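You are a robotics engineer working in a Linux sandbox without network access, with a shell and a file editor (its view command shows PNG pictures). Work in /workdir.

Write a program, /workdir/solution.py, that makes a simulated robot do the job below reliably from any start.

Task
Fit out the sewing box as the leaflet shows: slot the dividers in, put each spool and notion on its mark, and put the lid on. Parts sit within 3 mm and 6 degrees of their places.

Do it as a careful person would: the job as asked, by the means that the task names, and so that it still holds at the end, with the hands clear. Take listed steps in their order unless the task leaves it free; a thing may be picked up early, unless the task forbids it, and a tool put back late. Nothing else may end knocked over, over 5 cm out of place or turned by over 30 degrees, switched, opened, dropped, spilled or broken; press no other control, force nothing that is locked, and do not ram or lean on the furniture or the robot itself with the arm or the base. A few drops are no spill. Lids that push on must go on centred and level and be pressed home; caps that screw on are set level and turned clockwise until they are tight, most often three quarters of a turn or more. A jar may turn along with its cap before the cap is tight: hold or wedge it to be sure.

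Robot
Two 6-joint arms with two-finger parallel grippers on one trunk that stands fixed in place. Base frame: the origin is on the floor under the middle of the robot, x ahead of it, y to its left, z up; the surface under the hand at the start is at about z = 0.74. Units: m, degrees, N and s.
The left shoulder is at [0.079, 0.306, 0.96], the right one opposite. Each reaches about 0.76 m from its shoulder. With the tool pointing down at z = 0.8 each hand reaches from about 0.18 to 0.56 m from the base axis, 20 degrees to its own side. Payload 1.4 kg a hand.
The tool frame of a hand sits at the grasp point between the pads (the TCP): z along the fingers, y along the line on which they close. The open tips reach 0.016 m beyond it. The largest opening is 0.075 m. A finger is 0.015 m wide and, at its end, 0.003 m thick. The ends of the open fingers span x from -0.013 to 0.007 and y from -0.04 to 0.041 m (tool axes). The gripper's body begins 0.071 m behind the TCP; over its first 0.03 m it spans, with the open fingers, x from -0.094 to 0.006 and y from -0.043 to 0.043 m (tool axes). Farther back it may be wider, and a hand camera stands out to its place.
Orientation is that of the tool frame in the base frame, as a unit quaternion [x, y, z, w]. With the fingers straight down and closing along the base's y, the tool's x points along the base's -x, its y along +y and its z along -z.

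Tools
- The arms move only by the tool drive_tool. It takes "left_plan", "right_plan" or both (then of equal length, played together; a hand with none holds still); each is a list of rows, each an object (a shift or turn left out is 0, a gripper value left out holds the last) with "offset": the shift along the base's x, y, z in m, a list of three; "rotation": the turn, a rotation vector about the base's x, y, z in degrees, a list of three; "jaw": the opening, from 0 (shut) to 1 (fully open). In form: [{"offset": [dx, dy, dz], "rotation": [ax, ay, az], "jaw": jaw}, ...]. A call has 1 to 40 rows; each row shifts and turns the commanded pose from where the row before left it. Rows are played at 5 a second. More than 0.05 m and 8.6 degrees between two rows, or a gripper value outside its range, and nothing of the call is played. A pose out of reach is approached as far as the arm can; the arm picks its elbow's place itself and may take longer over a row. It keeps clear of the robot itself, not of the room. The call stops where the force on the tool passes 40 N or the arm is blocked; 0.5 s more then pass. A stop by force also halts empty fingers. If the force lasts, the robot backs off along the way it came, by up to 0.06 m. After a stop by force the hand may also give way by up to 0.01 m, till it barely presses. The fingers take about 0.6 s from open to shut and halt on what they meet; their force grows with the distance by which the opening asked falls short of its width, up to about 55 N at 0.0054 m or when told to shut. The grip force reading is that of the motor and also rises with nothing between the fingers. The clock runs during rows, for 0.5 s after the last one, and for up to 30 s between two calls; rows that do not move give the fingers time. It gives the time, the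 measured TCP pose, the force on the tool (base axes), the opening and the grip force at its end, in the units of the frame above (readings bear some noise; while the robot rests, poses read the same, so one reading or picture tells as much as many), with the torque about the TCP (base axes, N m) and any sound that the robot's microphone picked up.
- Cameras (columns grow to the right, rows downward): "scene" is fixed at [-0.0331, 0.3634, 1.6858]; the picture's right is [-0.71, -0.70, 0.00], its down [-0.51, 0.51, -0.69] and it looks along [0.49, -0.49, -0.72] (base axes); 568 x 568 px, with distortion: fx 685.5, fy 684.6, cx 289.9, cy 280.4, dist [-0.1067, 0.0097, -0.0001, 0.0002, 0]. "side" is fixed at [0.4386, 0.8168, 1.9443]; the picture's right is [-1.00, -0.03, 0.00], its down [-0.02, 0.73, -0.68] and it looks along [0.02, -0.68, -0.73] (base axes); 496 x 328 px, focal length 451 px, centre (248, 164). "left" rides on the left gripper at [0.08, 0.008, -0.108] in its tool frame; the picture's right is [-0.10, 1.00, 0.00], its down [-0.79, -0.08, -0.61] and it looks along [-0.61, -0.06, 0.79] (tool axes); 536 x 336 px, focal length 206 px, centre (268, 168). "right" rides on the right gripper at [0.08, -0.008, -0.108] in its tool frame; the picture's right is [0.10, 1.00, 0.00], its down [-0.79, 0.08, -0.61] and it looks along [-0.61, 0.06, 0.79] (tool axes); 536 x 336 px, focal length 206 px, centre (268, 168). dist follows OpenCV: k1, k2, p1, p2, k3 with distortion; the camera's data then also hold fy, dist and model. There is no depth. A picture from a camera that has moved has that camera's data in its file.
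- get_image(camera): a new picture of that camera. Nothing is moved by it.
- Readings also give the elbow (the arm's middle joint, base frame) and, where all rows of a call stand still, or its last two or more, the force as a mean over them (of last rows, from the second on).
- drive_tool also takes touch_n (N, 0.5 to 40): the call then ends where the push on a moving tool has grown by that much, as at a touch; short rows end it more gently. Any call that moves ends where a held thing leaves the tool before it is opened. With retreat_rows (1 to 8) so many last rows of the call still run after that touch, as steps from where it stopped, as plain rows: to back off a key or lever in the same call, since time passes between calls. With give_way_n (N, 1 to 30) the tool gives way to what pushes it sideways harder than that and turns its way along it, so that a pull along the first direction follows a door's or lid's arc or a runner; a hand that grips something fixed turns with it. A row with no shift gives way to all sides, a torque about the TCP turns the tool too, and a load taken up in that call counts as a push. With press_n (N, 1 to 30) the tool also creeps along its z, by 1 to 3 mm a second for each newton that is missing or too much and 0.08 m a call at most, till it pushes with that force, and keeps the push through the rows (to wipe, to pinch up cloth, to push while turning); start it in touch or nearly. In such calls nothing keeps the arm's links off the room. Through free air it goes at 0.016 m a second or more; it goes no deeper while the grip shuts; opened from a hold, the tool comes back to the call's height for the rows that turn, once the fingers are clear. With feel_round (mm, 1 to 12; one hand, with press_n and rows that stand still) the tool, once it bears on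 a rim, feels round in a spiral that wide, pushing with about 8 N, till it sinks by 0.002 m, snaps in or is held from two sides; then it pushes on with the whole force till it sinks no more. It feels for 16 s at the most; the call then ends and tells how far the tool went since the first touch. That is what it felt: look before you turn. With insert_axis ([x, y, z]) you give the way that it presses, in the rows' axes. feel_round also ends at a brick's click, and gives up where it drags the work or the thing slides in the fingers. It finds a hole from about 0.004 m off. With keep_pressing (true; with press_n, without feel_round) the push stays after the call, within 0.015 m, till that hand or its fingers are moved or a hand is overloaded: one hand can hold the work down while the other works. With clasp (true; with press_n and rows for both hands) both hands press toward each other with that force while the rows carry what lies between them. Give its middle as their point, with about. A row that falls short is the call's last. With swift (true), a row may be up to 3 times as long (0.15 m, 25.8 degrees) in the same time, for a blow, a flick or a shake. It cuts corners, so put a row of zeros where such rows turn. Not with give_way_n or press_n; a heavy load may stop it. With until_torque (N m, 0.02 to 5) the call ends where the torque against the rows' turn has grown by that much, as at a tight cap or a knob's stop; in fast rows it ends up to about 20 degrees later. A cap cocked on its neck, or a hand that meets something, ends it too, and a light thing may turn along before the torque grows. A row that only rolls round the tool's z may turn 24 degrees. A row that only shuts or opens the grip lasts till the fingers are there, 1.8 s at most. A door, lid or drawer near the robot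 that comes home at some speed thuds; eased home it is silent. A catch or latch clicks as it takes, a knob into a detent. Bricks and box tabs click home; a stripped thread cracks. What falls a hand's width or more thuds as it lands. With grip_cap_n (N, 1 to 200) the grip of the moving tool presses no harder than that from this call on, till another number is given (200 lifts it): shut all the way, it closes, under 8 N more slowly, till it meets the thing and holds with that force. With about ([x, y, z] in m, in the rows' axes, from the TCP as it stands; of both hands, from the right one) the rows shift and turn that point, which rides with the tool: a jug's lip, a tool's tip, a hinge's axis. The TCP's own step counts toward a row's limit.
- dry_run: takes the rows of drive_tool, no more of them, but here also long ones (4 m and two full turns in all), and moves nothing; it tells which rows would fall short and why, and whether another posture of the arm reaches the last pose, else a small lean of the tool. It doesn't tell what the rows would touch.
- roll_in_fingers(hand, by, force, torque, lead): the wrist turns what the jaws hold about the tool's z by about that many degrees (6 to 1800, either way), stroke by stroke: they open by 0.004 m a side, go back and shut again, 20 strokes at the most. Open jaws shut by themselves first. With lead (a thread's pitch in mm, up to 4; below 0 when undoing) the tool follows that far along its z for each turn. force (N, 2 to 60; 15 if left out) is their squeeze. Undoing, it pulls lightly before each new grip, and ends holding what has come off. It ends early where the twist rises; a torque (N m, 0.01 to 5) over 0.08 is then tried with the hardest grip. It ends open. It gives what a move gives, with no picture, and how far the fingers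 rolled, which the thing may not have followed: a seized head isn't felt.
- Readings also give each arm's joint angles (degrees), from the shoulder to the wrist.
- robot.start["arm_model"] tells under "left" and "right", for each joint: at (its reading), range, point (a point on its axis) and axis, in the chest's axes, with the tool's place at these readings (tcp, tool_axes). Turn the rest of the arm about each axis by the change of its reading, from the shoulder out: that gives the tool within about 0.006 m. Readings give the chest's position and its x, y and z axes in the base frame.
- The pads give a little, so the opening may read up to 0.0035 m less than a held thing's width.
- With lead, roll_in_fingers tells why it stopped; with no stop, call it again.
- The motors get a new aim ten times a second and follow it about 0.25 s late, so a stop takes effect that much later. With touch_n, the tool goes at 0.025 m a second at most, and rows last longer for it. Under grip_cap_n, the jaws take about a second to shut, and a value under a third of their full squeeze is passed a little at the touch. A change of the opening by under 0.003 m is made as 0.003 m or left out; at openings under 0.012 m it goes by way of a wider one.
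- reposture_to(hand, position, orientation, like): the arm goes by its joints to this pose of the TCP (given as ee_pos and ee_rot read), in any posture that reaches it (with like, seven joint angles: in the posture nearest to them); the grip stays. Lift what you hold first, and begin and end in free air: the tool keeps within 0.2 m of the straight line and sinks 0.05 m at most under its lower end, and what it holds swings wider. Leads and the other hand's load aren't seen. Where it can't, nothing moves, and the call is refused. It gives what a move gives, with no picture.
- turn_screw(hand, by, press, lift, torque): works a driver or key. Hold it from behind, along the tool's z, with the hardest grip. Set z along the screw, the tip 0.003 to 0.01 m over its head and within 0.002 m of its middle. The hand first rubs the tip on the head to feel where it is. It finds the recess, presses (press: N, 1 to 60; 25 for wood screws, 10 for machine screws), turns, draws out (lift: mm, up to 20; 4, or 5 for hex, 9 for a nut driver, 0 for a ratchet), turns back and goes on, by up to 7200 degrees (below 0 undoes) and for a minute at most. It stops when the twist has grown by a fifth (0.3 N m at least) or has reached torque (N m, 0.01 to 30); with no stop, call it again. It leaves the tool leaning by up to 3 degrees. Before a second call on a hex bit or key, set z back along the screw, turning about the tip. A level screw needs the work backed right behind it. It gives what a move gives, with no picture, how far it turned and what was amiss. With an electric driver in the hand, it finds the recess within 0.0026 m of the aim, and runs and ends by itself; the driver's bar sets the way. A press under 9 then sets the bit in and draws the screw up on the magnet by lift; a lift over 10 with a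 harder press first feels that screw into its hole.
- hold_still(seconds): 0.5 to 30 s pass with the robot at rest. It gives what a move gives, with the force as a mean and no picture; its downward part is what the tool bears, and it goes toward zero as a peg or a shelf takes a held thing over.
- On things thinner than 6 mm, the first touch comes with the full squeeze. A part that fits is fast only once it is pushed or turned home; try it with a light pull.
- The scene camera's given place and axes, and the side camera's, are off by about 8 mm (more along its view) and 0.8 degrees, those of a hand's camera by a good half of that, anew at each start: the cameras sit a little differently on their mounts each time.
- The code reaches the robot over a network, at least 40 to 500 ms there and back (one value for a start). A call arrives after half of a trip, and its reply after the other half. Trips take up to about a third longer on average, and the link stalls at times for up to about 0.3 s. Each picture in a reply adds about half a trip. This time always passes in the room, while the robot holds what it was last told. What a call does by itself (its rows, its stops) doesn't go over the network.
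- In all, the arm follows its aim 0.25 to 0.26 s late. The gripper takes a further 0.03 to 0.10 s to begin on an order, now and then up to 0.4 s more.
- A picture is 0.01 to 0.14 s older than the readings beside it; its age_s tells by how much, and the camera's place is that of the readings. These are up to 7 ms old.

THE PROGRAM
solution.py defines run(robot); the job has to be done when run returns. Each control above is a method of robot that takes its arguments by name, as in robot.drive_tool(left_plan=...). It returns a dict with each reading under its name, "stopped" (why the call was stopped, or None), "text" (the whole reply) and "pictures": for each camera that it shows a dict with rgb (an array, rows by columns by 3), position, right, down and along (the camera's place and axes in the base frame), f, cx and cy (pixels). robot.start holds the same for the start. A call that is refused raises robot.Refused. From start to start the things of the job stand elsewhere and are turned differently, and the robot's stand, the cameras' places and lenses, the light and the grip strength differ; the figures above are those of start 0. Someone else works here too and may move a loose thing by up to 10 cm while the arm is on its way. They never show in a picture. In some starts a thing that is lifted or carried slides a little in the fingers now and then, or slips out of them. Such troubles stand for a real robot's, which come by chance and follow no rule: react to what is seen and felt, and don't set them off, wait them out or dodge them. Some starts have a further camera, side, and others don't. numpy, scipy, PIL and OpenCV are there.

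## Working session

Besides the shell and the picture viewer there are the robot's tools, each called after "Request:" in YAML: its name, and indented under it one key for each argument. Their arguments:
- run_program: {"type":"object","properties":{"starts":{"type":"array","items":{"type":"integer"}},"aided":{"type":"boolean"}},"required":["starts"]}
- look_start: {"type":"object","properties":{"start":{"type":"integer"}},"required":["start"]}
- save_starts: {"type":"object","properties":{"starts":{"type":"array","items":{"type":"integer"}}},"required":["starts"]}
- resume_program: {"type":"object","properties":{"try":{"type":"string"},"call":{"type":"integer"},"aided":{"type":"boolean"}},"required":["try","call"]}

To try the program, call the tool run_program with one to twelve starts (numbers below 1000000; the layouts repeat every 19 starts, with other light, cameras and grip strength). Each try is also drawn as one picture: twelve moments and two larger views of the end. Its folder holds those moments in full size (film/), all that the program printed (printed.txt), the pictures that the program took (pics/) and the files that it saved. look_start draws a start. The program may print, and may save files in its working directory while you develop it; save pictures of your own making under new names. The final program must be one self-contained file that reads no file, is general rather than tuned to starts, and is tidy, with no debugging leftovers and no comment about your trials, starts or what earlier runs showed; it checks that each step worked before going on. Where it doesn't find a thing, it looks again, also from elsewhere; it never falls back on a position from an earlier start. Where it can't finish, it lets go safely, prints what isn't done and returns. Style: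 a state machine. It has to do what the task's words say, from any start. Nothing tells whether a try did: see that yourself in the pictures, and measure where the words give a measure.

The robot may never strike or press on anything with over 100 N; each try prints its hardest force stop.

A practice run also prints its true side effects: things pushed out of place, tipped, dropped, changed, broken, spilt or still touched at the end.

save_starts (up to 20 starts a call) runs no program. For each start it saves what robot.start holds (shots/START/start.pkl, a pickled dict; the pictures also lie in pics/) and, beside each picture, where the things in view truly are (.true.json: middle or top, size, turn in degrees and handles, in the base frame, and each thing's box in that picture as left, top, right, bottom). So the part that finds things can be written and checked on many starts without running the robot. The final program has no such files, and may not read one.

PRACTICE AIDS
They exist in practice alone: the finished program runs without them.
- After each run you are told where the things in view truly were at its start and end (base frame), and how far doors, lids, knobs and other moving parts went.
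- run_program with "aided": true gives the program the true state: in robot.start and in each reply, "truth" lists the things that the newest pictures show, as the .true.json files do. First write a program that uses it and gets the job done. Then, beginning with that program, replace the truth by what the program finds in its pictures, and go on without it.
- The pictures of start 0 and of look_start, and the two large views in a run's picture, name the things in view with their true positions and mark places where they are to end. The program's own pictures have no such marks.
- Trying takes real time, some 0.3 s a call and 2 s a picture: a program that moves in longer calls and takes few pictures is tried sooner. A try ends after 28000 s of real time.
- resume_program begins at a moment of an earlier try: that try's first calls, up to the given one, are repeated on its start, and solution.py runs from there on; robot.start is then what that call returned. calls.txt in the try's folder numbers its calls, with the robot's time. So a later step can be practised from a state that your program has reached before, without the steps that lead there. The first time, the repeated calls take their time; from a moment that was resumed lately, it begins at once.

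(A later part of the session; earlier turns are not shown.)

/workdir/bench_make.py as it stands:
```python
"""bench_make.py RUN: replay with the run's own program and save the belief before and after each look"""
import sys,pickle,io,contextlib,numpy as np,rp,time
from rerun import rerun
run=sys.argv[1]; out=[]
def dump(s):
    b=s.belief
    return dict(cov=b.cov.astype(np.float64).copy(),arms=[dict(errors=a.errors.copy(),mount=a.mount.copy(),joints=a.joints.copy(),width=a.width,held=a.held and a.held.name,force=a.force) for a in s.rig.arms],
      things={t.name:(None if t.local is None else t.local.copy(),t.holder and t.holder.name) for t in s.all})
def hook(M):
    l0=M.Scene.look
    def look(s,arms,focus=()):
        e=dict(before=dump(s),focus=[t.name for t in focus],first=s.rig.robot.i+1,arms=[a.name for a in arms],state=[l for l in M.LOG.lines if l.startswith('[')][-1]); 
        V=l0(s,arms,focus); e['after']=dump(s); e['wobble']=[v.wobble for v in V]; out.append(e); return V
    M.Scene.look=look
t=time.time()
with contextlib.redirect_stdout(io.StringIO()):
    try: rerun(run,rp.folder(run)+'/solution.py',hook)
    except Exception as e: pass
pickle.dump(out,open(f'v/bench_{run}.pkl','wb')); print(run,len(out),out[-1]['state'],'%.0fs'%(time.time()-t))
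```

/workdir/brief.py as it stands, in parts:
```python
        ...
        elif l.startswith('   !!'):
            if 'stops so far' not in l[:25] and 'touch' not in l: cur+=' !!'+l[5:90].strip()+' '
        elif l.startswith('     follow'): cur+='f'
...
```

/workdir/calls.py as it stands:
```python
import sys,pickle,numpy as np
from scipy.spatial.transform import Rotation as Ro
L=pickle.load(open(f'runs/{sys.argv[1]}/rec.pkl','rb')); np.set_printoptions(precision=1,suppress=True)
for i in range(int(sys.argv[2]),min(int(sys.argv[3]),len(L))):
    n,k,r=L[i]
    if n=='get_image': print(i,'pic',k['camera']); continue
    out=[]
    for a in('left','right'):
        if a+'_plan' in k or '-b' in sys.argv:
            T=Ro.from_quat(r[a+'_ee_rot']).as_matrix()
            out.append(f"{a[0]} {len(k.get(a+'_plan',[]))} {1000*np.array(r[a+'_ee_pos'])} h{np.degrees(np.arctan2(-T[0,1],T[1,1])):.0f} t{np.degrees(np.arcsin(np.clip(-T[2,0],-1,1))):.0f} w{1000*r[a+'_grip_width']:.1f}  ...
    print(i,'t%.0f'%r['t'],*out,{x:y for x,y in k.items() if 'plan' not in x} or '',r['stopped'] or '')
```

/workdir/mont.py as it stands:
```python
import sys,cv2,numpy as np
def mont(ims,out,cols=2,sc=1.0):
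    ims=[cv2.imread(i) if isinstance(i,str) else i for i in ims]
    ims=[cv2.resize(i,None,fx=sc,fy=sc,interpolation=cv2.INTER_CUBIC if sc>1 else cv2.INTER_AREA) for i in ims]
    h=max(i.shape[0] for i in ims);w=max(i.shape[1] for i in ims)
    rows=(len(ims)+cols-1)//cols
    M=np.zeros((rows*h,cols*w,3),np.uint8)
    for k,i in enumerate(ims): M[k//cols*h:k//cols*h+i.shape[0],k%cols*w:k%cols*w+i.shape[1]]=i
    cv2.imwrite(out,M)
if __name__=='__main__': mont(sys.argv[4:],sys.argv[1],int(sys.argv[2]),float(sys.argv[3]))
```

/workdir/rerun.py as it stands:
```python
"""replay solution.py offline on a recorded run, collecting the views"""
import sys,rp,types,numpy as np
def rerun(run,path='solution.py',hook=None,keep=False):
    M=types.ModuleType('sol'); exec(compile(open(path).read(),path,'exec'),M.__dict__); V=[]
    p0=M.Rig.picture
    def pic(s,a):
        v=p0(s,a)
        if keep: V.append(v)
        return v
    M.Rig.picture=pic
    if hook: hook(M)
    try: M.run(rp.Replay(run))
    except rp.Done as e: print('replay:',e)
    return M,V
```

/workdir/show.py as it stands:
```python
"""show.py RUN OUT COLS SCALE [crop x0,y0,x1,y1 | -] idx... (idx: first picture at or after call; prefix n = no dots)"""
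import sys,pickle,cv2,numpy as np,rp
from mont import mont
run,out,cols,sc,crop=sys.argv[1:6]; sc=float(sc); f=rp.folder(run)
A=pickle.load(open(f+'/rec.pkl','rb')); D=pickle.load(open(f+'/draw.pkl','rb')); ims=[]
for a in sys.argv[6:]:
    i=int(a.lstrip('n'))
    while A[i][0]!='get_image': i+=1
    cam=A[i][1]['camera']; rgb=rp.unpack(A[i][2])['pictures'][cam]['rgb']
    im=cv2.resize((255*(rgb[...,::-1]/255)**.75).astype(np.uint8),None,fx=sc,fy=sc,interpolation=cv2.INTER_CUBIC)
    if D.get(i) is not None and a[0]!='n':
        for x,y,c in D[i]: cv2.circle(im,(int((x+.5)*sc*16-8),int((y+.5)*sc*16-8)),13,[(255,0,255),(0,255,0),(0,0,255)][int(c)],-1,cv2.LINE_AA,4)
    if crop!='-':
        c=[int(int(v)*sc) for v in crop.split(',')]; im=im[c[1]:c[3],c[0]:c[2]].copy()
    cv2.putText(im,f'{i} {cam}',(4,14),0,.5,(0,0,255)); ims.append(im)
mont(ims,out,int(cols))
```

Request:
run_program:
  starts: [6,8,10,11,32,34]

```text
start 6: the program ran to its end; ended at 2070 s after 904 calls; force stops 0; side effects: none; picture: runs/018_start6/film.png
truly, at the start (base frame, m): sewing box middle [0.647, -0.21, 0.766], turned 66.0 degrees; long divider middle [0.638, 0.01, 0.766], turned 0.0 degrees; short divider middle [0.638, 0.052, 0.766], turned 0.0 degrees; short divider middle [0.638, 0.094, 0.766], turned 0.0 degrees; teal wooden spool middle [0.409, 0.091, 0.754], turned -94.0 degrees; blue wooden spool middle [0.41, 0.147, 0.754], turned -85.0 degrees; pink wooden spool middle [0.408, 0.02, 0.762], turned 39.0 degrees; yellow wooden spool middle [0.369, -0.097, 0.762], turned -5.0 degrees; brass thimble middle [0.398, -0.333, 0.752], turned 83.0 degrees; needle case middle [0.536, 0.095, 0.771], turned 151.0 degrees; red pincushion middle [0.48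, -0.103, 0.769], turned -167.0 degrees; rolled measuring tape middle [0.454, -0.418, 0.757], turned 90.0 degrees; safety pin tin middle [0.39, -0.176, 0.761], turned -141.0 degrees; sewing box lid middle [0.636, -0.538, 0.776], turned 163.0 degrees; green project board middle [0.598, -0.178, 0.744], turned -90.0 degrees; divider holder middle [0.638, 0.052, 0.754], turned -90.0 degrees
truly, at the end (base frame, m): sewing box middle [0.305, -0.004, 0.758], turned 90.0 degrees; long divider middle [0.305, -0.004, 0.76], turned -90.0 degrees; short divider middle [0.304, -0.04, 0.76], turned 0.0 degrees; short divider middle [0.305, 0.032, 0.76], turned 0.0 degrees; teal wooden spool middle [0.271, -0.092, 0.768], turned -76.0 degrees; blue wooden spool middle [0.27, -0.058, 0.768], turned -17.0 degrees; pink wooden spool middle [0.271, -0.021, 0.768], turned -20.0 degrees; brass thimble middle [0.271, 0.052, 0.758], turned -179.0 degrees; needle case middle [0.27, 0.083, 0.769], turned 111.0 degrees; red pincushion middle [0.338, -0.076, 0.767], turned 156.0 degrees; rolled measuring tape middle [0.339, -0.004, 0.755], turned 124.0 degrees; safety pin tin middle [0.339, 0.067, 0.767], turned -109.0 degrees; sewing box lid middle [0.305, -0.004, 0.794], turned -90.0 degrees; caddy middle [0.51, 0.606, 0.771], turned -90.0 degrees; green project board middle [0.598, -0.178, 0.744], turned -90.0 degrees
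The sewing box is fitted out and closed.

start 8: the program ran to its end; ended at 1211 s after 671 calls; force stops 0; side effects: none; picture: runs/018_start8/film.png
truly, at the start (base frame, m): sewing box middle [0.588, -0.078, 0.766], turned -90.0 degrees; long divider middle [0.588, 0.11, 0.766], turned 0.0 degrees; short divider middle [0.588, 0.152, 0.766], turned 0.0 degrees; short divider middle [0.588, 0.194, 0.766], turned 0.0 degrees; teal wooden spool middle [0.425, -0.051, 0.77], turned -177.0 degrees; blue wooden spool middle [0.471, 0.174, 0.77], turned 59.0 degrees; pink wooden spool middle [0.302, 0.117, 0.762], turned 154.0 degrees; yellow wooden spool middle [0.476, -0.1, 0.77], turned 146.0 degrees; brass thimble middle [0.424, 0.248, 0.76], turned -161.0 degrees; needle case middle [0.403, -0.092, 0.771], turned 115.0 degrees; red pincushion middle [0.492, 0.339, 0.765], turned 170.0 degrees; rolled measuring tape middle [0.41, -0.149, 0.757], turned 42.0 degrees; safety pin tin middle [0.438, -0.229, 0.769], turned -54.0 degrees; sewing box lid middle [0.496, -0.384, 0.776], turned -176.0 degrees; green project board middle [0.548, -0.078, 0.744], turned -90.0 degrees; caddy middle [0.46, 0.706, 0.771], turned -90.0 degrees
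truly, at the end (base frame, m): sewing box middle [0.291, -0.033, 0.758], turned -89.0 degrees; long divider middle [0.291, -0.033, 0.76], turned -89.0 degrees; short divider middle [0.29, 0.003, 0.76], turned 1.0 degrees; short divider middle [0.291, -0.069, 0.76], turned 1.0 degrees; teal wooden spool middle [0.323, 0.056, 0.768], turned -123.0 degrees; pink wooden spool middle [0.325, -0.015, 0.768], turned -175.0 degrees; yellow wooden spool middle [0.325, -0.048, 0.768], turned -176.0 degrees; red pincushion middle [0.256, 0.038, 0.767], turned 152.0 degrees; rolled measuring tape middle [0.259, -0.034, 0.755], turned 102.0 degrees; safety pin tin middle [0.258, -0.104, 0.767], turned -27.0 degrees; sewing box lid middle [0.291, -0.033, 0.794], turned -89.0 degrees; divider holder middle [0.588, 0.153, 0.754], turned -90.0 degrees; caddy middle [0.46, 0.706, 0.771], turned -90.0 degrees
The sewing box is fitted out and closed.

start 10: the program ran to its end; ended at 1152 s after 515 calls; force stops 0; side effects: none; picture: runs/018_start10/film.png
truly, at the start (base frame, m): sewing box middle [0.6, -0.142, 0.766], turned 96.0 degrees; long divider middle [0.588, 0.06, 0.766], turned 0.0 degrees; short divider middle [0.588, 0.102, 0.766], turned 0.0 degrees; short divider middle [0.588, 0.144, 0.766], turned 0.0 degrees; teal wooden spool middle [0.458, -0.017, 0.77], turned -104.0 degrees; blue wooden spool middle [0.26, 0.011, 0.762], turned 84.0 degrees; pink wooden spool middle [0.447, 0.043, 0.77], turned 136.0 degrees; yellow wooden spool middle [0.338, -0.204, 0.762], turned 133.0 degrees; brass thimble middle [0.402, -0.311, 0.76], turned 140.0 degrees; needle case middle [0.451, -0.22, 0.771], turned 25.0 degrees; red pincushion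 middle [0.403, 0.205, 0.769], turned -76.0 degrees; rolled measuring tape middle [0.386, -0.042, 0.755], turned -131.0 degrees; safety pin tin middle [0.491, -0.309, 0.769], turned 171.0 degrees; sewing box lid middle [0.596, -0.509, 0.776], turned 82.0 degrees; green project board middle [0.548, -0.128, 0.744], turned -90.0 degrees; caddy middle [0.46, 0.656, 0.771], turned -90.0 degrees
truly, at the end (base frame, m): sewing box middle [0.309, -0.001, 0.758], turned 90.0 degrees; long divider middle [0.309, -0.001, 0.76], turned -90.0 degrees; short divider middle [0.31, -0.036, 0.76], turned 0.0 degrees; short divider middle [0.309, 0.035, 0.76], turned 0.0 degrees; teal wooden spool middle [0.276, -0.089, 0.768], turned -153.0 degrees; blue wooden spool middle [0.275, -0.056, 0.768], turned 69.0 degrees; pink wooden spool middle [0.276, -0.018, 0.768], turned 86.0 degrees; yellow wooden spool middle [0.276, 0.015, 0.768], turned -154.0 degrees; brass thimble middle [0.276, 0.056, 0.758], turned -127.0 degrees; needle case middle [0.275, 0.087, 0.769], turned 91.0 degrees; red pincushion middle [0.345, -0.072, 0.767], turned -56.0 degrees; rolled measuring tape middle [0.342, -0.001, 0.755], turned -104.0 degrees; safety pin tin middle [0.343, 0.07, 0.767], turned -156.0 degrees; sewing box lid middle [0.31, 0.0, 0.794], turned 90.0 degrees; green project board middle [0.548, -0.128, 0.744], turned -90.0 degrees
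The sewing box is fitted out and closed.

start 11: the program ran to its end; ended at 1059 s after 580 calls; force stops 0; side effects: none; picture: runs/018_start11/film.png
truly, at the start (base frame, m): sewing box middle [0.628, -0.217, 0.766], turned -95.0 degrees; long divider middle [0.588, 0.06, 0.766], turned 0.0 degrees; short divider middle [0.588, 0.102, 0.766], turned 0.0 degrees; short divider middle [0.588, 0.144, 0.766], turned 0.0 degrees; teal wooden spool middle [0.489, -0.033, 0.77], turned -117.0 degrees; blue wooden spool middle [0.342, -0.044, 0.762], turned -54.0 degrees; pink wooden spool middle [0.465, 0.301, 0.762], turned 97.0 degrees; yellow wooden spool middle [0.329, -0.12, 0.762], turned 38.0 degrees; brass thimble middle [0.432, 0.131, 0.76], turned -132.0 degrees; needle case middle [0.343, -0.23, 0.763], turned 84.0 degrees; red pincushion middle [0.415, 0.039, 0.769], turned -171.0 degrees; rolled measuring tape middle [0.473, -0.172, 0.757], turned -123.0 degrees; safety pin tin middle [0.431, -0.336, 0.769], turned -105.0 degrees; sewing box lid middle [0.627, -0.492, 0.775], turned 15.0 degrees; green project board middle [0.548, -0.128, 0.744], turned -90.0 degrees; caddy middle [0.46, 0.656, 0.771], turned -90.0 degrees
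truly, at the end (base frame, m): sewing box middle [0.304, 0.031, 0.758], turned 90.0 degrees; long divider middle [0.304, 0.031, 0.76], turned -90.0 degrees; short divider middle [0.304, -0.005, 0.76], turned 0.0 degrees; short divider middle [0.304, 0.067, 0.76], turned 0.0 degrees; blue wooden spool middle [0.27, -0.024, 0.768], turned -19.0 degrees; pink wooden spool middle [0.27, 0.015, 0.768], turned 9.0 degrees; yellow wooden spool middle [0.27, 0.046, 0.768], turned 87.0 degrees; brass thimble middle [0.27, 0.086, 0.758], turned 167.0 degrees; needle case middle [0.269, 0.117, 0.769], turned 129.0 degrees; rolled measuring tape middle [0.338, 0.031, 0.755], turned -113.0 degrees; safety pin tin middle [0.337, 0.102, 0.767], turned -55.0 degrees; sewing box lid middle [0.304, 0.031, 0.794], turned 90.0 degrees; caddy middle [0.46, 0.656, 0.771], turned -90.0 degrees; green project board middle [0.548, -0.128, 0.744], turned -90.0 degrees
The sewing box is fitted out and closed.

start 32: the program ran to its end; ended at 1059 s after 526 calls; force stops 0; side effects: none; picture: runs/018_start32/film.png
truly, at the start (base frame, m): sewing box middle [0.64, -0.299, 0.766], turned 91.0 degrees; long divider middle [0.638, -0.04, 0.766], turned 0.0 degrees; short divider middle [0.638, 0.002, 0.766], turned 0.0 degrees; short divider middle [0.638, 0.044, 0.766], turned 0.0 degrees; teal wooden spool middle [0.402, -0.004, 0.754], turned -83.0 degrees; blue wooden spool middle [0.341, -0.177, 0.762], turned 143.0 degrees; pink wooden spool middle [0.467, 0.078, 0.77], turned -132.0 degrees; yellow wooden spool middle [0.542, 0.2, 0.754], turned -8.0 degrees; brass thimble middle [0.397, -0.169, 0.752], turned 68.0 degrees; needle case middle [0.413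, -0.329, 0.763], turned 53.0 degrees; red pincushion middle [0.514, -0.107, 0.769], turned 128.0 degrees; rolled measuring tape middle [0.416, -0.244, 0.749], turned 78.0 degrees; safety pin tin middle [0.449, -0.456, 0.769], turned 2.0 degrees; sewing box lid middle [0.592, -0.585, 0.776], turned -105.0 degrees; green project board middle [0.598, -0.228, 0.744], turned -90.0 degrees; caddy middle [0.51, 0.556, 0.771], turned -90.0 degrees
truly, at the end (base frame, m): sewing box middle [0.33, 0.0, 0.758], turned 90.0 degrees; long divider middle [0.33, 0.0, 0.76], turned 90.0 degrees; short divider middle [0.33, -0.036, 0.76], turned 0.0 degrees; short divider middle [0.33, 0.035, 0.76], turned 0.0 degrees; teal wooden spool middle [0.295, -0.088, 0.768], turned -152.0 degrees; blue wooden spool middle [0.296, -0.055, 0.768], turned -153.0 degrees; pink wooden spool middle [0.296, -0.017, 0.768], turned 159.0 degrees; yellow wooden spool middle [0.297, 0.016, 0.768], turned -45.0 degrees; needle case middle [0.297, 0.087, 0.769], turned 130.0 degrees; red pincushion middle [0.363, -0.071, 0.767], turned 104.0 degrees; rolled measuring tape middle [0.364, 0.0, 0.755], turned 69.0 degrees; safety pin tin middle [0.364, 0.071, 0.767], turned 67.0 degrees; sewing box lid middle [0.33, 0.0, 0.794], turned -90.0 degrees; caddy middle [0.51, 0.556, 0.771], turned -90.0 degrees; green project board middle [0.598, -0.228, 0.744], turned -90.0 degrees
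The sewing box is fitted out and closed.

start 34: the program ran to its end; ended at 1106 s after 587 calls; force stops 0; side effects: none; picture: runs/018_start34/film.png
truly, at the start (base frame, m): sewing box middle [0.638, -0.128, 0.766], turned -90.0 degrees; long divider middle [0.638, 0.06, 0.766], turned 0.0 degrees; short divider middle [0.638, 0.102, 0.766], turned 0.0 degrees; short divider middle [0.638, 0.144, 0.766], turned 0.0 degrees; teal wooden spool middle [0.415, -0.28, 0.762], turned 53.0 degrees; blue wooden spool middle [0.5, 0.309, 0.754], turned -172.0 degrees; pink wooden spool middle [0.459, 0.072, 0.77], turned -114.0 degrees; yellow wooden spool middle [0.32, 0.022, 0.762], turned 169.0 degrees; brass thimble middle [0.52, 0.025, 0.76], turned 78.0 degrees; needle case middle [0.391, 0.06, 0.763], turned -131.0 degrees; red pincushion middle [0.49, 0.22, 0.769], turned 36.0 degrees; rolled measuring tape middle [0.433, -0.094, 0.755], turned -115.0 degrees; safety pin tin middle [0.422, -0.025, 0.765], turned -135.0 degrees; sewing box lid middle [0.626, -0.484, 0.776], turned -25.0 degrees; green project board middle [0.598, -0.128, 0.744], turned -90.0 degrees; divider holder middle [0.638, 0.102, 0.754], turned -90.0 degrees
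truly, at the end (base frame, m): sewing box middle [0.301, -0.005, 0.758], turned -90.0 degrees; long divider middle [0.301, -0.005, 0.76], turned -90.0 degrees; short divider middle [0.301, 0.031, 0.76], turned 0.0 degrees; short divider middle [0.302, -0.04, 0.76], turned 0.0 degrees; teal wooden spool middle [0.336, 0.084, 0.768], turned 139.0 degrees; blue wooden spool middle [0.336, 0.05, 0.768], turned -154.0 degrees; pink wooden spool middle [0.335, 0.012, 0.768], turned -175.0 degrees; yellow wooden spool middle [0.335, -0.021, 0.768], turned 116.0 degrees; red pincushion middle [0.267, 0.067, 0.767], turned 52.0 degrees; rolled measuring tape middle [0.269, -0.004, 0.755], turned -56.0 degrees; safety pin tin middle [0.267, -0.076, 0.767], turned 179.0 degrees; sewing box lid middle [0.302, -0.005, 0.794], turned 90.0 degrees; caddy middle [0.51, 0.656, 0.771], turned -90.0 degrees
The sewing box is fitted out and closed.
```

```bash
cd /workdir; export OMP_NUM_THREADS=1 OPENBLAS_NUM_THREADS=1; ls runs | tail -7; ls runs/018_start6 runs/018_start6/film | head -40; python brief.py 018_start6 018_start8 018_start10 018_start11 018_start32 018_start34; grep -h "misfit lid" runs/018*/log.txt
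```

```text
017_start9
018_start10
018_start11
018_start32
018_start34
018_start6
018_start8
runs/018_start6:
calls.txt
draw.pkl
film
film.png
log.txt
pics
printed.txt
rec.pkl
solution.py

runs/018_start6/film:
00_0s.png
01_76s.png
02_116s.png
03_194s.png
04_318s.png
05_518s.png
06_715s.png
07_990s.png
08_1220s.png
09_1510s.png
10_1765s.png
11_2070s.png
== 018_start6
V
 yello~ 
39 teal spool: AfGCSfRk
62 box: AfGCSffff<pin tin True [ 501.1 -108.8  767.6]>fffffCSRk
87 box: AGCSfRkf
108 long divider: Affff<needle case True [535.7  97.2 771.1]>GCuffffffff<pin tin True [ 388.3 -178.3  761.1]>fIEuIEuILRk [ 1.2 -0.2 -0.2] 0.7
183 first short divider: AGCS(REGRIP)GffCufILRk [ 0.4 -0. -0.1] 0.3
237 second short divider: AGCS(REGRIP)GCuffff<pin tin True [ 402.3 -237.2  761.7]>IfLRk [-0.4 -0.1 -0. ] 0.4
 yello pink blue~ 
380 blue spool: AfGCuILRk [ 0.7 0.1 -0.1] 0.7
425 teal spool: AGCuILuIuIuIuIuICSRk
513 teal spool: AGCuIuIuIuIuIuICSRk
584 teal spool: AGCuILuIuIuIuIuICSRk
 teal needl thimb pin t 
798 measuring tape: AfGCuILRk [ 0.4 -0.6 -0. ] 0.1
 pincu 
850 REVIEWffff<thimble True [268.7  52.8 757.8]>
 lid 
902 FINISH
== 018_start8
V
18 yellow spool: AfGCSRk
 box~ 
60 box: Affff<box True [ 575.  -162.2  765.8]>
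64 box: Affff<box True [ 575.  -162.1  765.8]>ffff<box True [ 575.  -162.1  765.8]>ffff<box True [ 575.  -162.1  765.8]>GffCSffffRk
 long 
125 first short divider: AGCS(REGRIP)GCuffff<box True [292.3 -32.5 758. ]> !!None ['left hand out of reach, approached as far as the arm can: row 1 (row 1: joint  !!None ['left hand out of reach, approached as far as the arm can: row 1 (row 1: joint  !!None ['left hand out of reach, approached as far as the arm can: row 1 (row 1: joint I !!None ['left hand out of reach, approached as far as the arm can: row 1 (row 1: joint  !!None ['left hand out of reach, approached as far as the arm can: row 1 (row 1: joint u !!None ['left hand out of reach, approached as far as the arm can: row 1 (row 1: joint  !!None ['left hand out of reach, approached as far as the arm can: row 1 (row 1: joint  !!None ['left hand out of reach, approached as far as the arm can: row 1 (row 1: joint  !!None ['left hand out of reach, approached as far as the arm can: row 1 (row 1: joint I !!None ['left hand out of reach, approached as far as the arm can: row 1 (row 1: joint  !!None ['left hand out of reach, approached as far as the arm can: row 1 (row 1: joint u !!None ['left hand out of reach, approached as far as the arm can: row 1 (row 1: joint  !!None ['left hand out of reach, approached as far as the arm can: row 1 (row 1: joint  !!None ['left hand out of reach, approached as far as the arm can: row 1 (row 1: joint  !!None ['left hand out of reach, approached as far as the arm can: row 1 (row 1: joint  !!None ['left hand out of reach, approached as far as the arm can: row 1 (row 1: joint I !!None ['left hand out of reach, approached as far as the arm can: row 1 (row 1: joint  !!None ['left hand out of reach, approached as far as the arm can: row 1 (row 1: joint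 u !!None ['left hand out of reach, approached as far as the arm can: row 1 (row 1: joint  !!None ['left hand out of reach, approached as far as the arm can: row 1 (row 1: joint  !!None ['left hand out of reach, approached as far as the arm can: row 1 (row 1: joint  !!None ['left hand out of reach, approached as far as the arm can: row 1 (row 1: joint  !!None ['left hand out of reach, approached as far as the arm can: row 1 (row 1: joint I !!None ['left hand out of reach, approached as far as the arm can: row 1 (row 1: joint  !!None ['left hand out of reach, approached as far as the arm can: row 1 (row 1: joint u !!None ['left hand out of reach, approached as far as the arm can: row 1 (row 1: joint  !!None ['left hand out of reach, approached as far as the arm can: row 1 (row 1: joint  !!None ['left hand out of reach, approached as far as the arm can: row 1 (row 1: joint  !!None ['left hand out of reach, approached as far as the arm can: row 1 (row 1: joint  !!None ['left hand out of reach, approached as far as the arm can: row 1 (row 1: joint I !!None ['left hand out of reach, approached as far as the arm can: row 1 (row 1: joint  !!None ['left hand out of reach, approached as far as the arm can: row 1 (row 1: joint u !!None ['left hand out of reach, approached as far as the arm can: row 1 (row 1: joint  !!None ['left hand out of reach, approached as far as the arm can: row 1 (row 1: joint  !!None ['left hand out of reach, approached as far as the arm can: row 1 (row 1: joint  !!None ['left hand out of reach, approached as far as the arm can: row 1 (row 1: joint  !!None ['left hand out of reach, approached as far as the arm can: row 1 (row 1: joint I !!None ['left hand out of reach, approached as far as the arm can: row 1 (row 1: joint E !!None ["left hand out of reach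, approached as far as the arm can: row 1 (row 1: the a  !!None ['left hand out of reach, approached as far as the arm can: row 1 (row 1: joint CS(REGRIP)GCuILRk [-0.8 0.1 -0. ] 0.4
317 second short divider: AGCS(REGRIP)GCuILRk [-0.7 -0.3 -0. ] 0.2
 yello pink blue teal needl thimb pin t measu pincu 
627 REVIEW
 lid 
669 FINISH
== 018_start10
V
 measu~ blue~ box~ long first 
148 second short divider: AGCuIuILRk [ 0.2 -0. -0. ] 0.6
 yello pink blue teal needl thimb pin t measu 
437 pincushion: AGCuILRkffff<pincushion False [343.9 -71.  767.5]> [0.1 0. 0. ] 0.0
467 REVIEWffff<thimble True [276.6  57.2 757.8]>
 lid 
513 FINISH
== 018_start11
V
18 blue spool: AGCSfRk
 measu~ box~ box~ long 
136 first short divider: AGCS(REGRIP)GCuILRk [ 0.7 -0.1 -0.1] 1.5
181 second short divider: AGCS(REGRIP)GCuILRk [-0.2 -0.3 0. ] 0.5
 yello pink blue teal needl thimb pin t 
457 measuring tape: Affff<measuring tape True [ 474.7 -240.3  757.5]>
 measu pincu 
523 REVIEW
 lid 
578 FINISH
== 018_start32
V
18 teal spool: AGCSffRk
39 box: AGCSfRk
63 long divider: AfGCuILRkf [-0.7 0.1 -0.3] 1.6
102 first short divider: AGCS(REGRIP)GCuILRk [ 0.7 0.3 -0.1] 0.2
154 second short divider: AGCS(REGRIP)GCuILRk [ 0.3 0.2 -0. ] 0.2
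 yello~ yello pink blue teal needl thimb pin t measu pincu 
482 REVIEW
 lid 
524 FINISH
== 018_start34
V
 yello~ needl~ box~ long 
123 first short divider: AGCS(REGRIP)GCuIuILRk [-0.4 0.2 -0.1] 0.2
178 second short divider: AGCS(REGRIP)GCuILRk [ 0.2 0.2 -0. ] 0.6
 yello pink blue~ blue 
345 teal spool: AGCuIuILRk [ 0. -0. -0.] 1.3
 needl thimb pin t measu pincu 
541 REVIEW
 lid 
585 FINISH
   misfit lid [ 0.7 -0.4 -0. ] 0.1 deg -0.2
   misfit lid [ 0.9 -0.3  0.1] 0.1 deg -0.2
   misfit lid [-0.3 -0.6  0.2] 0.1 deg -0.1
   misfit lid [-0.2  0.   0.3] 0.3 deg 0.1
   misfit lid [ 0.8 -3.1  0.7] 0.5 deg -1.0
   misfit lid [ 0.1 -0.   0.2] 0.2 deg 0.2
```

View /workdir/runs/018_start8/film.png

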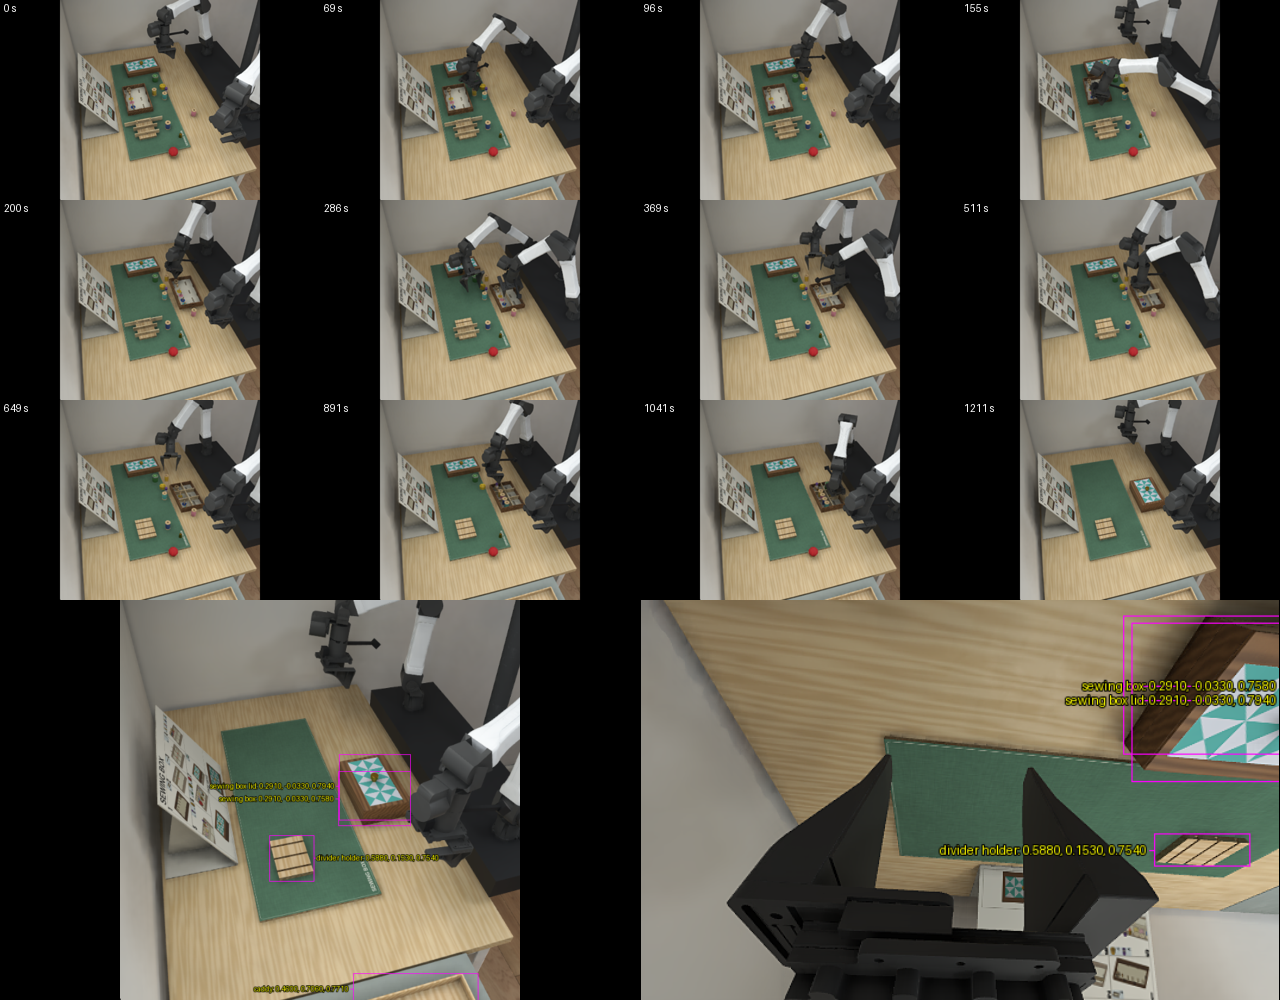

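```bash
cd /workdir; export OMP_NUM_THREADS=1 OPENBLAS_NUM_THREADS=1; sed -i "s/cur+=' !!'+l\[5:90\].strip()+' '/cur+=('!' if '!!' in cur else ' !!'+l[5:150].strip()+' ')/" brief.py; awk '/^\[125 /{p=1} /^\[17[0-9] /{exit} p' runs/018_start8/log.txt | cut -c1-260; python calls.py 018_start8 146 166 -b; echo; awk '/^\[425 /{p=1} /^\[48[0-9] /{exit} p' runs/018_start6/log.txt | grep -v centred | cut -c1-200
```

```text
[125 t=286] CHOOSE 
   plan first short divider final inf None
   plan first short divider spot 1.82 ('left', 13, array([-16.9,   0. ,  29.7]), 18)
[125 t=286] APPROACH first short divider
     look [('first short divider', 26, 0.55)]
     look [('first short divider', 32, 0.53)]
     look [('first short divider', 24, 0.98)]
[132 t=305] GRASP first short divider
   grasp miss [ 0.4 -0.9  0.6]
   width 3.0 4 55.1
     look [('first short divider', 41, 0.86)]
[137 t=313] CARRY first short divider
[138 t=318] SET_DOWN first short divider
     look [('first short divider', 51, 0.98)]
     look [('first short divider', 50, 0.95)]
   set down [ 0.2 -0.  -0.8  0.2 -0.3 -1.2] [-0.1  0.2  1.7] -0.2
[142 t=324] REGRIP first short divider
   plan regrip 0.33 (array([25.2,  0. , 29.9]), 8)
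[145 t=332] GRASP first short divider
   grasp miss [0.7 1.  0.2]
   width 3.0 4 55.1
     look [('first short divider', 52, 0.82)]
[149 t=338] CARRY first short divider
   watcher [  -9.  -280.5  106.6]
[151 t=349] LINE_UP first short divider
     look [('box', 660, 0.54), ('first short divider', 104, 0.74)]
   seen [-0.1 -0.5 53.5 -0.1 -0.9 54.8] [-0.3  0.6  0.4]
   centred [ 0.2  0.1 31.9  0.2  0.3 32. ]
     look [('box', 684, 0.46), ('first short divider', 87, 0.68)]
     follow box 689 0.47 [   2.5 1403.1 1425.9]
     follow box 687 0.47 [   2.5 1403.1 1425.9]
     follow box 688 0.47 [   2.5 1403.1 1432.6]
     follow box 688 0.47 [   2.5 1403.1 1432.4]
     relocate box True [292.3 -32.5 758. ]
   seen [ 129.5   75.7   31.8 -128.5   67.8   31.6] [-0.2 -1.1 -1.3]
   centred [ 1.7 -4.6 33.2  1.3  2.1 32.4]
     look [('box', 776, 0.94), ('first short divider', 79, 0.97)]
   seen [ 0.7 -3.2 32.6  0.4  3.5 32.2] [ 0.4 -0.2 -0.1]
   !! None ['left hand out of reach, approached as far as the arm can: row 1 (row 1: joint 6 at its end (1 is at the shoulder); short by 0.004 m and 1.0 degrees)']
   centred [ 0.7 -3.3 32.6  0.4  3.3 32.2]
     look [('box', 777, 0.93), ('first short divider', 79, 0.98)]
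   seen [ 0.6 -3.3 32.4  0.2  3.4 32.3] [ 0.1 -0.1 -0.3]
   !! None ['left hand out of reach, approached as far as the arm can: row 1 (row 1: joint 6 at its end (1 is at the shoulder); short by 0.008 m and 3.0 degrees)']
   centred [ 1.  -3.1 32.4  0.6  3.6 32.3]
     look [('box', 777, 0.93), ('first short divider', 81, 0.97)]
   seen [ 0.6 -3.3 32.3  0.3  3.5 32.3] [ 0.2 -0.7 -1.1]
   !! None ['left hand out of reach, approached as far as the arm can: row 1 (row 1: joint 6 at its end (1 is at the shoulder); short by 0.008 m and 3.0 degrees)']
   centred [ 1.  -3.6 32.1  0.6  3.3 32. ]
146 t334 l 6 [457.1  70.7 778. ] h-61 t9 w3.0 F[-0.8  0.   0.2] r 0 [ 280.8 -380.   949.1] h1 t8 w74.9 F[ 0.9 -0.3  0.1] {'grip_cap_n': 200} 
147 t336 l 9 [457.3  71.1 806.9] h-61 t9 w3.0 F[ 0.8  0.2 -0.9] r 0 [ 280.7 -380.   949.1] h1 t8 w74.9 F[-0.1 -0.6  0.6]  
148 t338 l 5 [457.1  70.9 845.2] h-61 t9 w3.0 F[ 0.7 -0.1  0.1] r 0 [ 280.7 -380.   949.1] h1 t8 w74.9 F[-0.9  1.   0.1]  
149 pic left
150 t343 l 19 [316.8 -75.4 832. ] h-1 t10 w3.0 F[0.9 0.1 0.4] r 0 [ 280.7 -380.   949.1] h1 t8 w74.9 F[ 0.1  0.3 -0.7]  
151 t349 l 0 [316.6 -75.3 831.8] h-1 t10 w3.0 F[-0.3  0.6  0.4] r 23 [ 309.  -225.5  829.2] h75 t44 w74.9 F[-0.7 -0.6 -0.3]  
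152 pic left
153 pic right
154 t353 l 5 [316.6 -74.  809.2] h-0 t10 w3.0 F[-0.4  0.2  0.7] r 0 [ 309.  -225.5  829.2] h75 t44 w74.9 F[-0.6 -0.7  0.4]  
155 t354 l 4 [316.7 -75.7 808.2] h-1 t10 w3.0 F[-0.1  0.5  0.4] r 0 [ 309.  -225.4  829.2] h75 t44 w74.9 F[-0.5 -0.7  0. ]  
156 t356 l 4 [317.  -74.6 808.9] h-0 t10 w3.0 F[-0.2 -1.1 -1.3] r 0 [ 309.1 -225.4  829.2] h75 t44 w74.9 F[-0.4  0.7  0.1]  
157 pic left
158 pic right
159 t369 l 39 [261.6  -8.3 810.9] h-178 t6 w3.0 F[-0.3  0.2 -0.3] r 0 [ 309.2 -225.3  829.3] h75 t44 w74.9 F[0.2 0.2 0.2]  
160 t371 l 4 [260.8  -9.4 810.4] h-178 t7 w3.0 F[-0.8 -0.8 -0.2] r 0 [ 309.2 -225.3  829.3] h75 t44 w74.9 F[-0.4  0.2 -0.6]  
161 t372 l 4 [259.8  -7.7 809.8] h-178 t7 w3.0 F[ 0.3 -0.9  0.3] r 0 [ 309.2 -225.3  829.3] h75 t44 w74.9 F[-0.8  0.2  1. ]  
162 t374 l 4 [261.2  -7.3 809.5] h-178 t7 w3.0 F[ 0.4 -0.2 -0.1] r 0 [ 309.2 -225.3  829.3] h75 t44 w74.9 F[-0.5 -0.1 -0.1]  
163 pic left
164 pic right
165 t376 l 4 [261.2  -7.2 809.5] h-178 t7 w3.0 F[ 0.1 -0.1 -0.3] r 0 [ 309.2 -225.3  829.3] h75 t44 w74.9 F[0.2 0.7 0.2]  

[425 t=1011] CHOOSE 
   plan teal spool final 0.03 ('left', 44.8, array([0.2, 1. , 2.1]), 170)
[425 t=1011] APPROACH teal spool
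     look [('teal spool', 44, 0.88)]
     look [('teal spool', 57, 0.9)]
     look [('teal spool', 75, 0.83)]
[431 t=1024] GRASP teal spool
   grasp miss [-0.1  0.2 -0.7]
   width 27.900000000000002 28.8 21.3
     look [('teal spool', 85, 0.83)]
[435 t=1033] CARRY teal spool
[436 t=1040] LINE_UP teal spool
     look [('box', 215, 0.94), ('teal spool', 70, 0.92)]
   seen [-2.6  0.2 57.3 -2.6  0.2 57.3] [-0.1  0.2 -0.3]
     look [('box', 187, 0.96), ('teal spool', 60, 0.81)]
   seen [ 0.2 -0.4 34.8  0.2 -0.4 34.8] [ 0.3 -0.3  0. ]
[439 t=1044] INSERT teal spool
     look [('box', 178, 0.95), ('teal spool', 66, 0.9)]
   seen [ 1.  -1.4 20.1  1.  -1.4 20.1] [-0.4 -0.1 -0.2]
[441 t=1047] LOWER teal spool
     look [('box', 178, 0.96), ('teal spool', 49, 0.84)]
   seen [ 0.5 -1.7 -0.7  0.5 -1.7 -0.7] [0.3 0.3 1. ]
     look [('box', 184, 0.94), ('teal spool', 49, 0.86)]
   seen [ 0.5 -2.4 -0.1  0.5 -2.4 -0.1] [-0.5  1.4  1.5]
     look [('box', 177, 0.96), ('teal spool', 49, 0.88)]
   seen [ 0.3 -2.8 -0.   0.3 -2.8 -0. ] [-0.4  1.5  1.9]
     look [('box', 178, 0.95), ('teal spool', 49, 0.87)]
   seen [ 0.2 -2.4 -0.1  0.2 -2.4 -0.1] [0.9 1.7 4.5]
[468 t=1096] LINE_UP teal spool
     look [('box', 178, 0.94), ('teal spool', 69, 0.91)]
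   seen [ 0.4  1.1 35.9  0.4  1.1 35.9] [ 0.2 -0.4 -0.8]
     look [('box', 176, 0.97), ('teal spool', 69, 0.87)]
   seen [-0.7  0.2 35.1 -0.7  0.2 35.1] [-0.2 -0.4  0. ]
[471 t=1098] INSERT teal spool
     look [('box', 178, 0.95), ('teal spool', 66, 0.91)]
   seen [-0.5  2.4 29.9 -0.5  2.4 29.9] [0.3 0.1 5. ]
[475 t=1113] LINE_UP teal spool
     look [('box', 178, 0.97), ('teal spool', 69, 0.92)]
   seen [ 0.6 -1.1 35.9  0.6 -1.1 35.9] [ 0.4  0.5 -1. ]
     look [('box', 176, 0.97), ('teal spool', 69, 0.86)]
   seen [-0.9  0.3 35.1 -0.9  0.3 35.1] [ 0.1 -0.7 -0.5]
[479 t=1117] INSERT teal spool
     look [('box', 178, 0.97), ('teal spool', 65, 0.92)]
   seen [-0.4  1.7 29.9 -0.4  1.7 29.9] [ 0.4 -0.1  4.1]
```

```bash
cd /workdir; export OMP_NUM_THREADS=1 OPENBLAS_NUM_THREADS=1; awk '/^\[60 /{p=1} /^\[9[0-9] /{exit} p' runs/018_start8/log.txt | grep -v follow | cut -c1-160 | head -40; python calls.py 018_start6 426 446; python show.py 018_start6 v/a.png 3 3 178,70,358,240 n431 431 435 439 447 472; (python bench_make.py 018_start8 > /tmp/b1.txt 2>&1 & python bench_make.py 018_start6 > /tmp/b2.txt 2>&1; wait); cat /tmp/b1.txt /tmp/b2.txt
```

```text
[60 t=136] CHOOSE 
   plan box spot 2.38 ('left', 17, array([-109. ,   37.2,   28.3]), 28)
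   plan box spot 2.38 ('left', 17, array([-109. ,   37.2,   28.3]), 28)
[60 t=136] APPROACH box
     look [('box', 588, 0.12)]
     relocate box True [ 575.  -162.2  765.8]
[64 t=156] CHOOSE 
   plan box spot 1.26 ('right', 24, array([-109. ,  -26.1,   28.7]), 18)
   plan box spot 1.26 ('right', 24, array([-109. ,  -26.1,   28.7]), 18)
[64 t=156] APPROACH box
     look [('box', 371, 0.36)]
     relocate box True [ 575.  -162.1  765.8]
     look [('box', 509, 0.46)]
     relocate box True [ 575.  -162.1  765.8]
     look [('box', 431, 0.38)]
     relocate box True [ 575.  -162.1  765.8]
[71 t=178] GRASP box
   grasp miss [  0.1  -2.2 -14.4]
   width 3.3 8 54.6
     look [('box', 393, 0.2)]
[78 t=193] CARRY box
[79 t=200] SET_DOWN box
     look [('box', 412, 0.19)]
     look [('box', 442, 0.42)]
   set down [-6.1  7.8 -0.8 -6.3  8.2 -1.4] [-3.4 -2.8  8.1] -1.7
[83 t=207] RELEASE box
[87 t=216] CHECK box
     look [('box', 198, 0.76)]
[88 t=216] CHOOSE 
   plan long divider final 0.97 ('left', 20, array([-56.9,   0. ,  29.7]), 18)
[88 t=216] APPROACH long divider
     look [('long divider', 50, 0.92)]
     look [('long divider', 56, 0.84)]
     look [('long divider', 57, 0.88)]
426 t1017 l 17 [321.7 149.6 839.7] h-27 t14 w44.5 F[-0.3 -0.9  0.3]  
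427 pic left
428 t1021 l 7 [321.2 149.9 808.1] h-27 t14 w44.5 F[0.2 0.  0.6]  
429 pic left
430 t1024 l 5 [321.7 150.  786.6] h-27 t14 w44.5 F[0.2 0.4 0.4]  
431 pic left
432 t1028 l 6 [320.7 150.8 785.1] h-27 t14 w27.9 F[ 1.1 -0.6  0.4] {'grip_cap_n': 25} 
433 t1031 l 9 [321.3 150.8 815.6] h-27 t14 w27.9 F[-0.5  0.4 -0.1]  
434 t1033 l 7 [322.3 151.3 859.9] h-27 t14 w27.9 F[-0.4 -0.3 -0.5]  
435 pic left
436 t1040 l 24 [ 263.8 -106.1  854.7] h-92 t15 w27.5 F[-0.1  0.2 -0.3]  
437 pic left
438 t1044 l 5 [ 260.8 -105.8  832.4] h-92 t15 w27.5 F[ 0.3 -0.3  0. ]  
439 pic left
440 t1047 l 8 [ 261.5 -105.1  817.3] h-92 t16 w27.5 F[-0.4 -0.1 -0.2]  
441 pic left
442 t1050 l 5 [ 262.4 -104.7  806.8] h-92 t17 w27.5 F[ 0.2 -0.5 -0.4]  
443 t1052 l 4 [ 260.7 -104.9  800.7] h-92 t17 w27.5 F[ 0.3 -0.7  0.1]  
444 t1054 l 4 [ 262.5 -105.   800. ] h-92 t17 w27.5 F[-0.6  1.5 -0.2]  
445 t1056 l 4 [ 260.8 -105.9  800.2] h-92 t17 w27.5 F[ 0.8  0.1 -1.1]  
018_start8 192 [667 t=1198] CHECK lid 187s
018_start6 265 [900 t=2055] CHECK lid 214s
```

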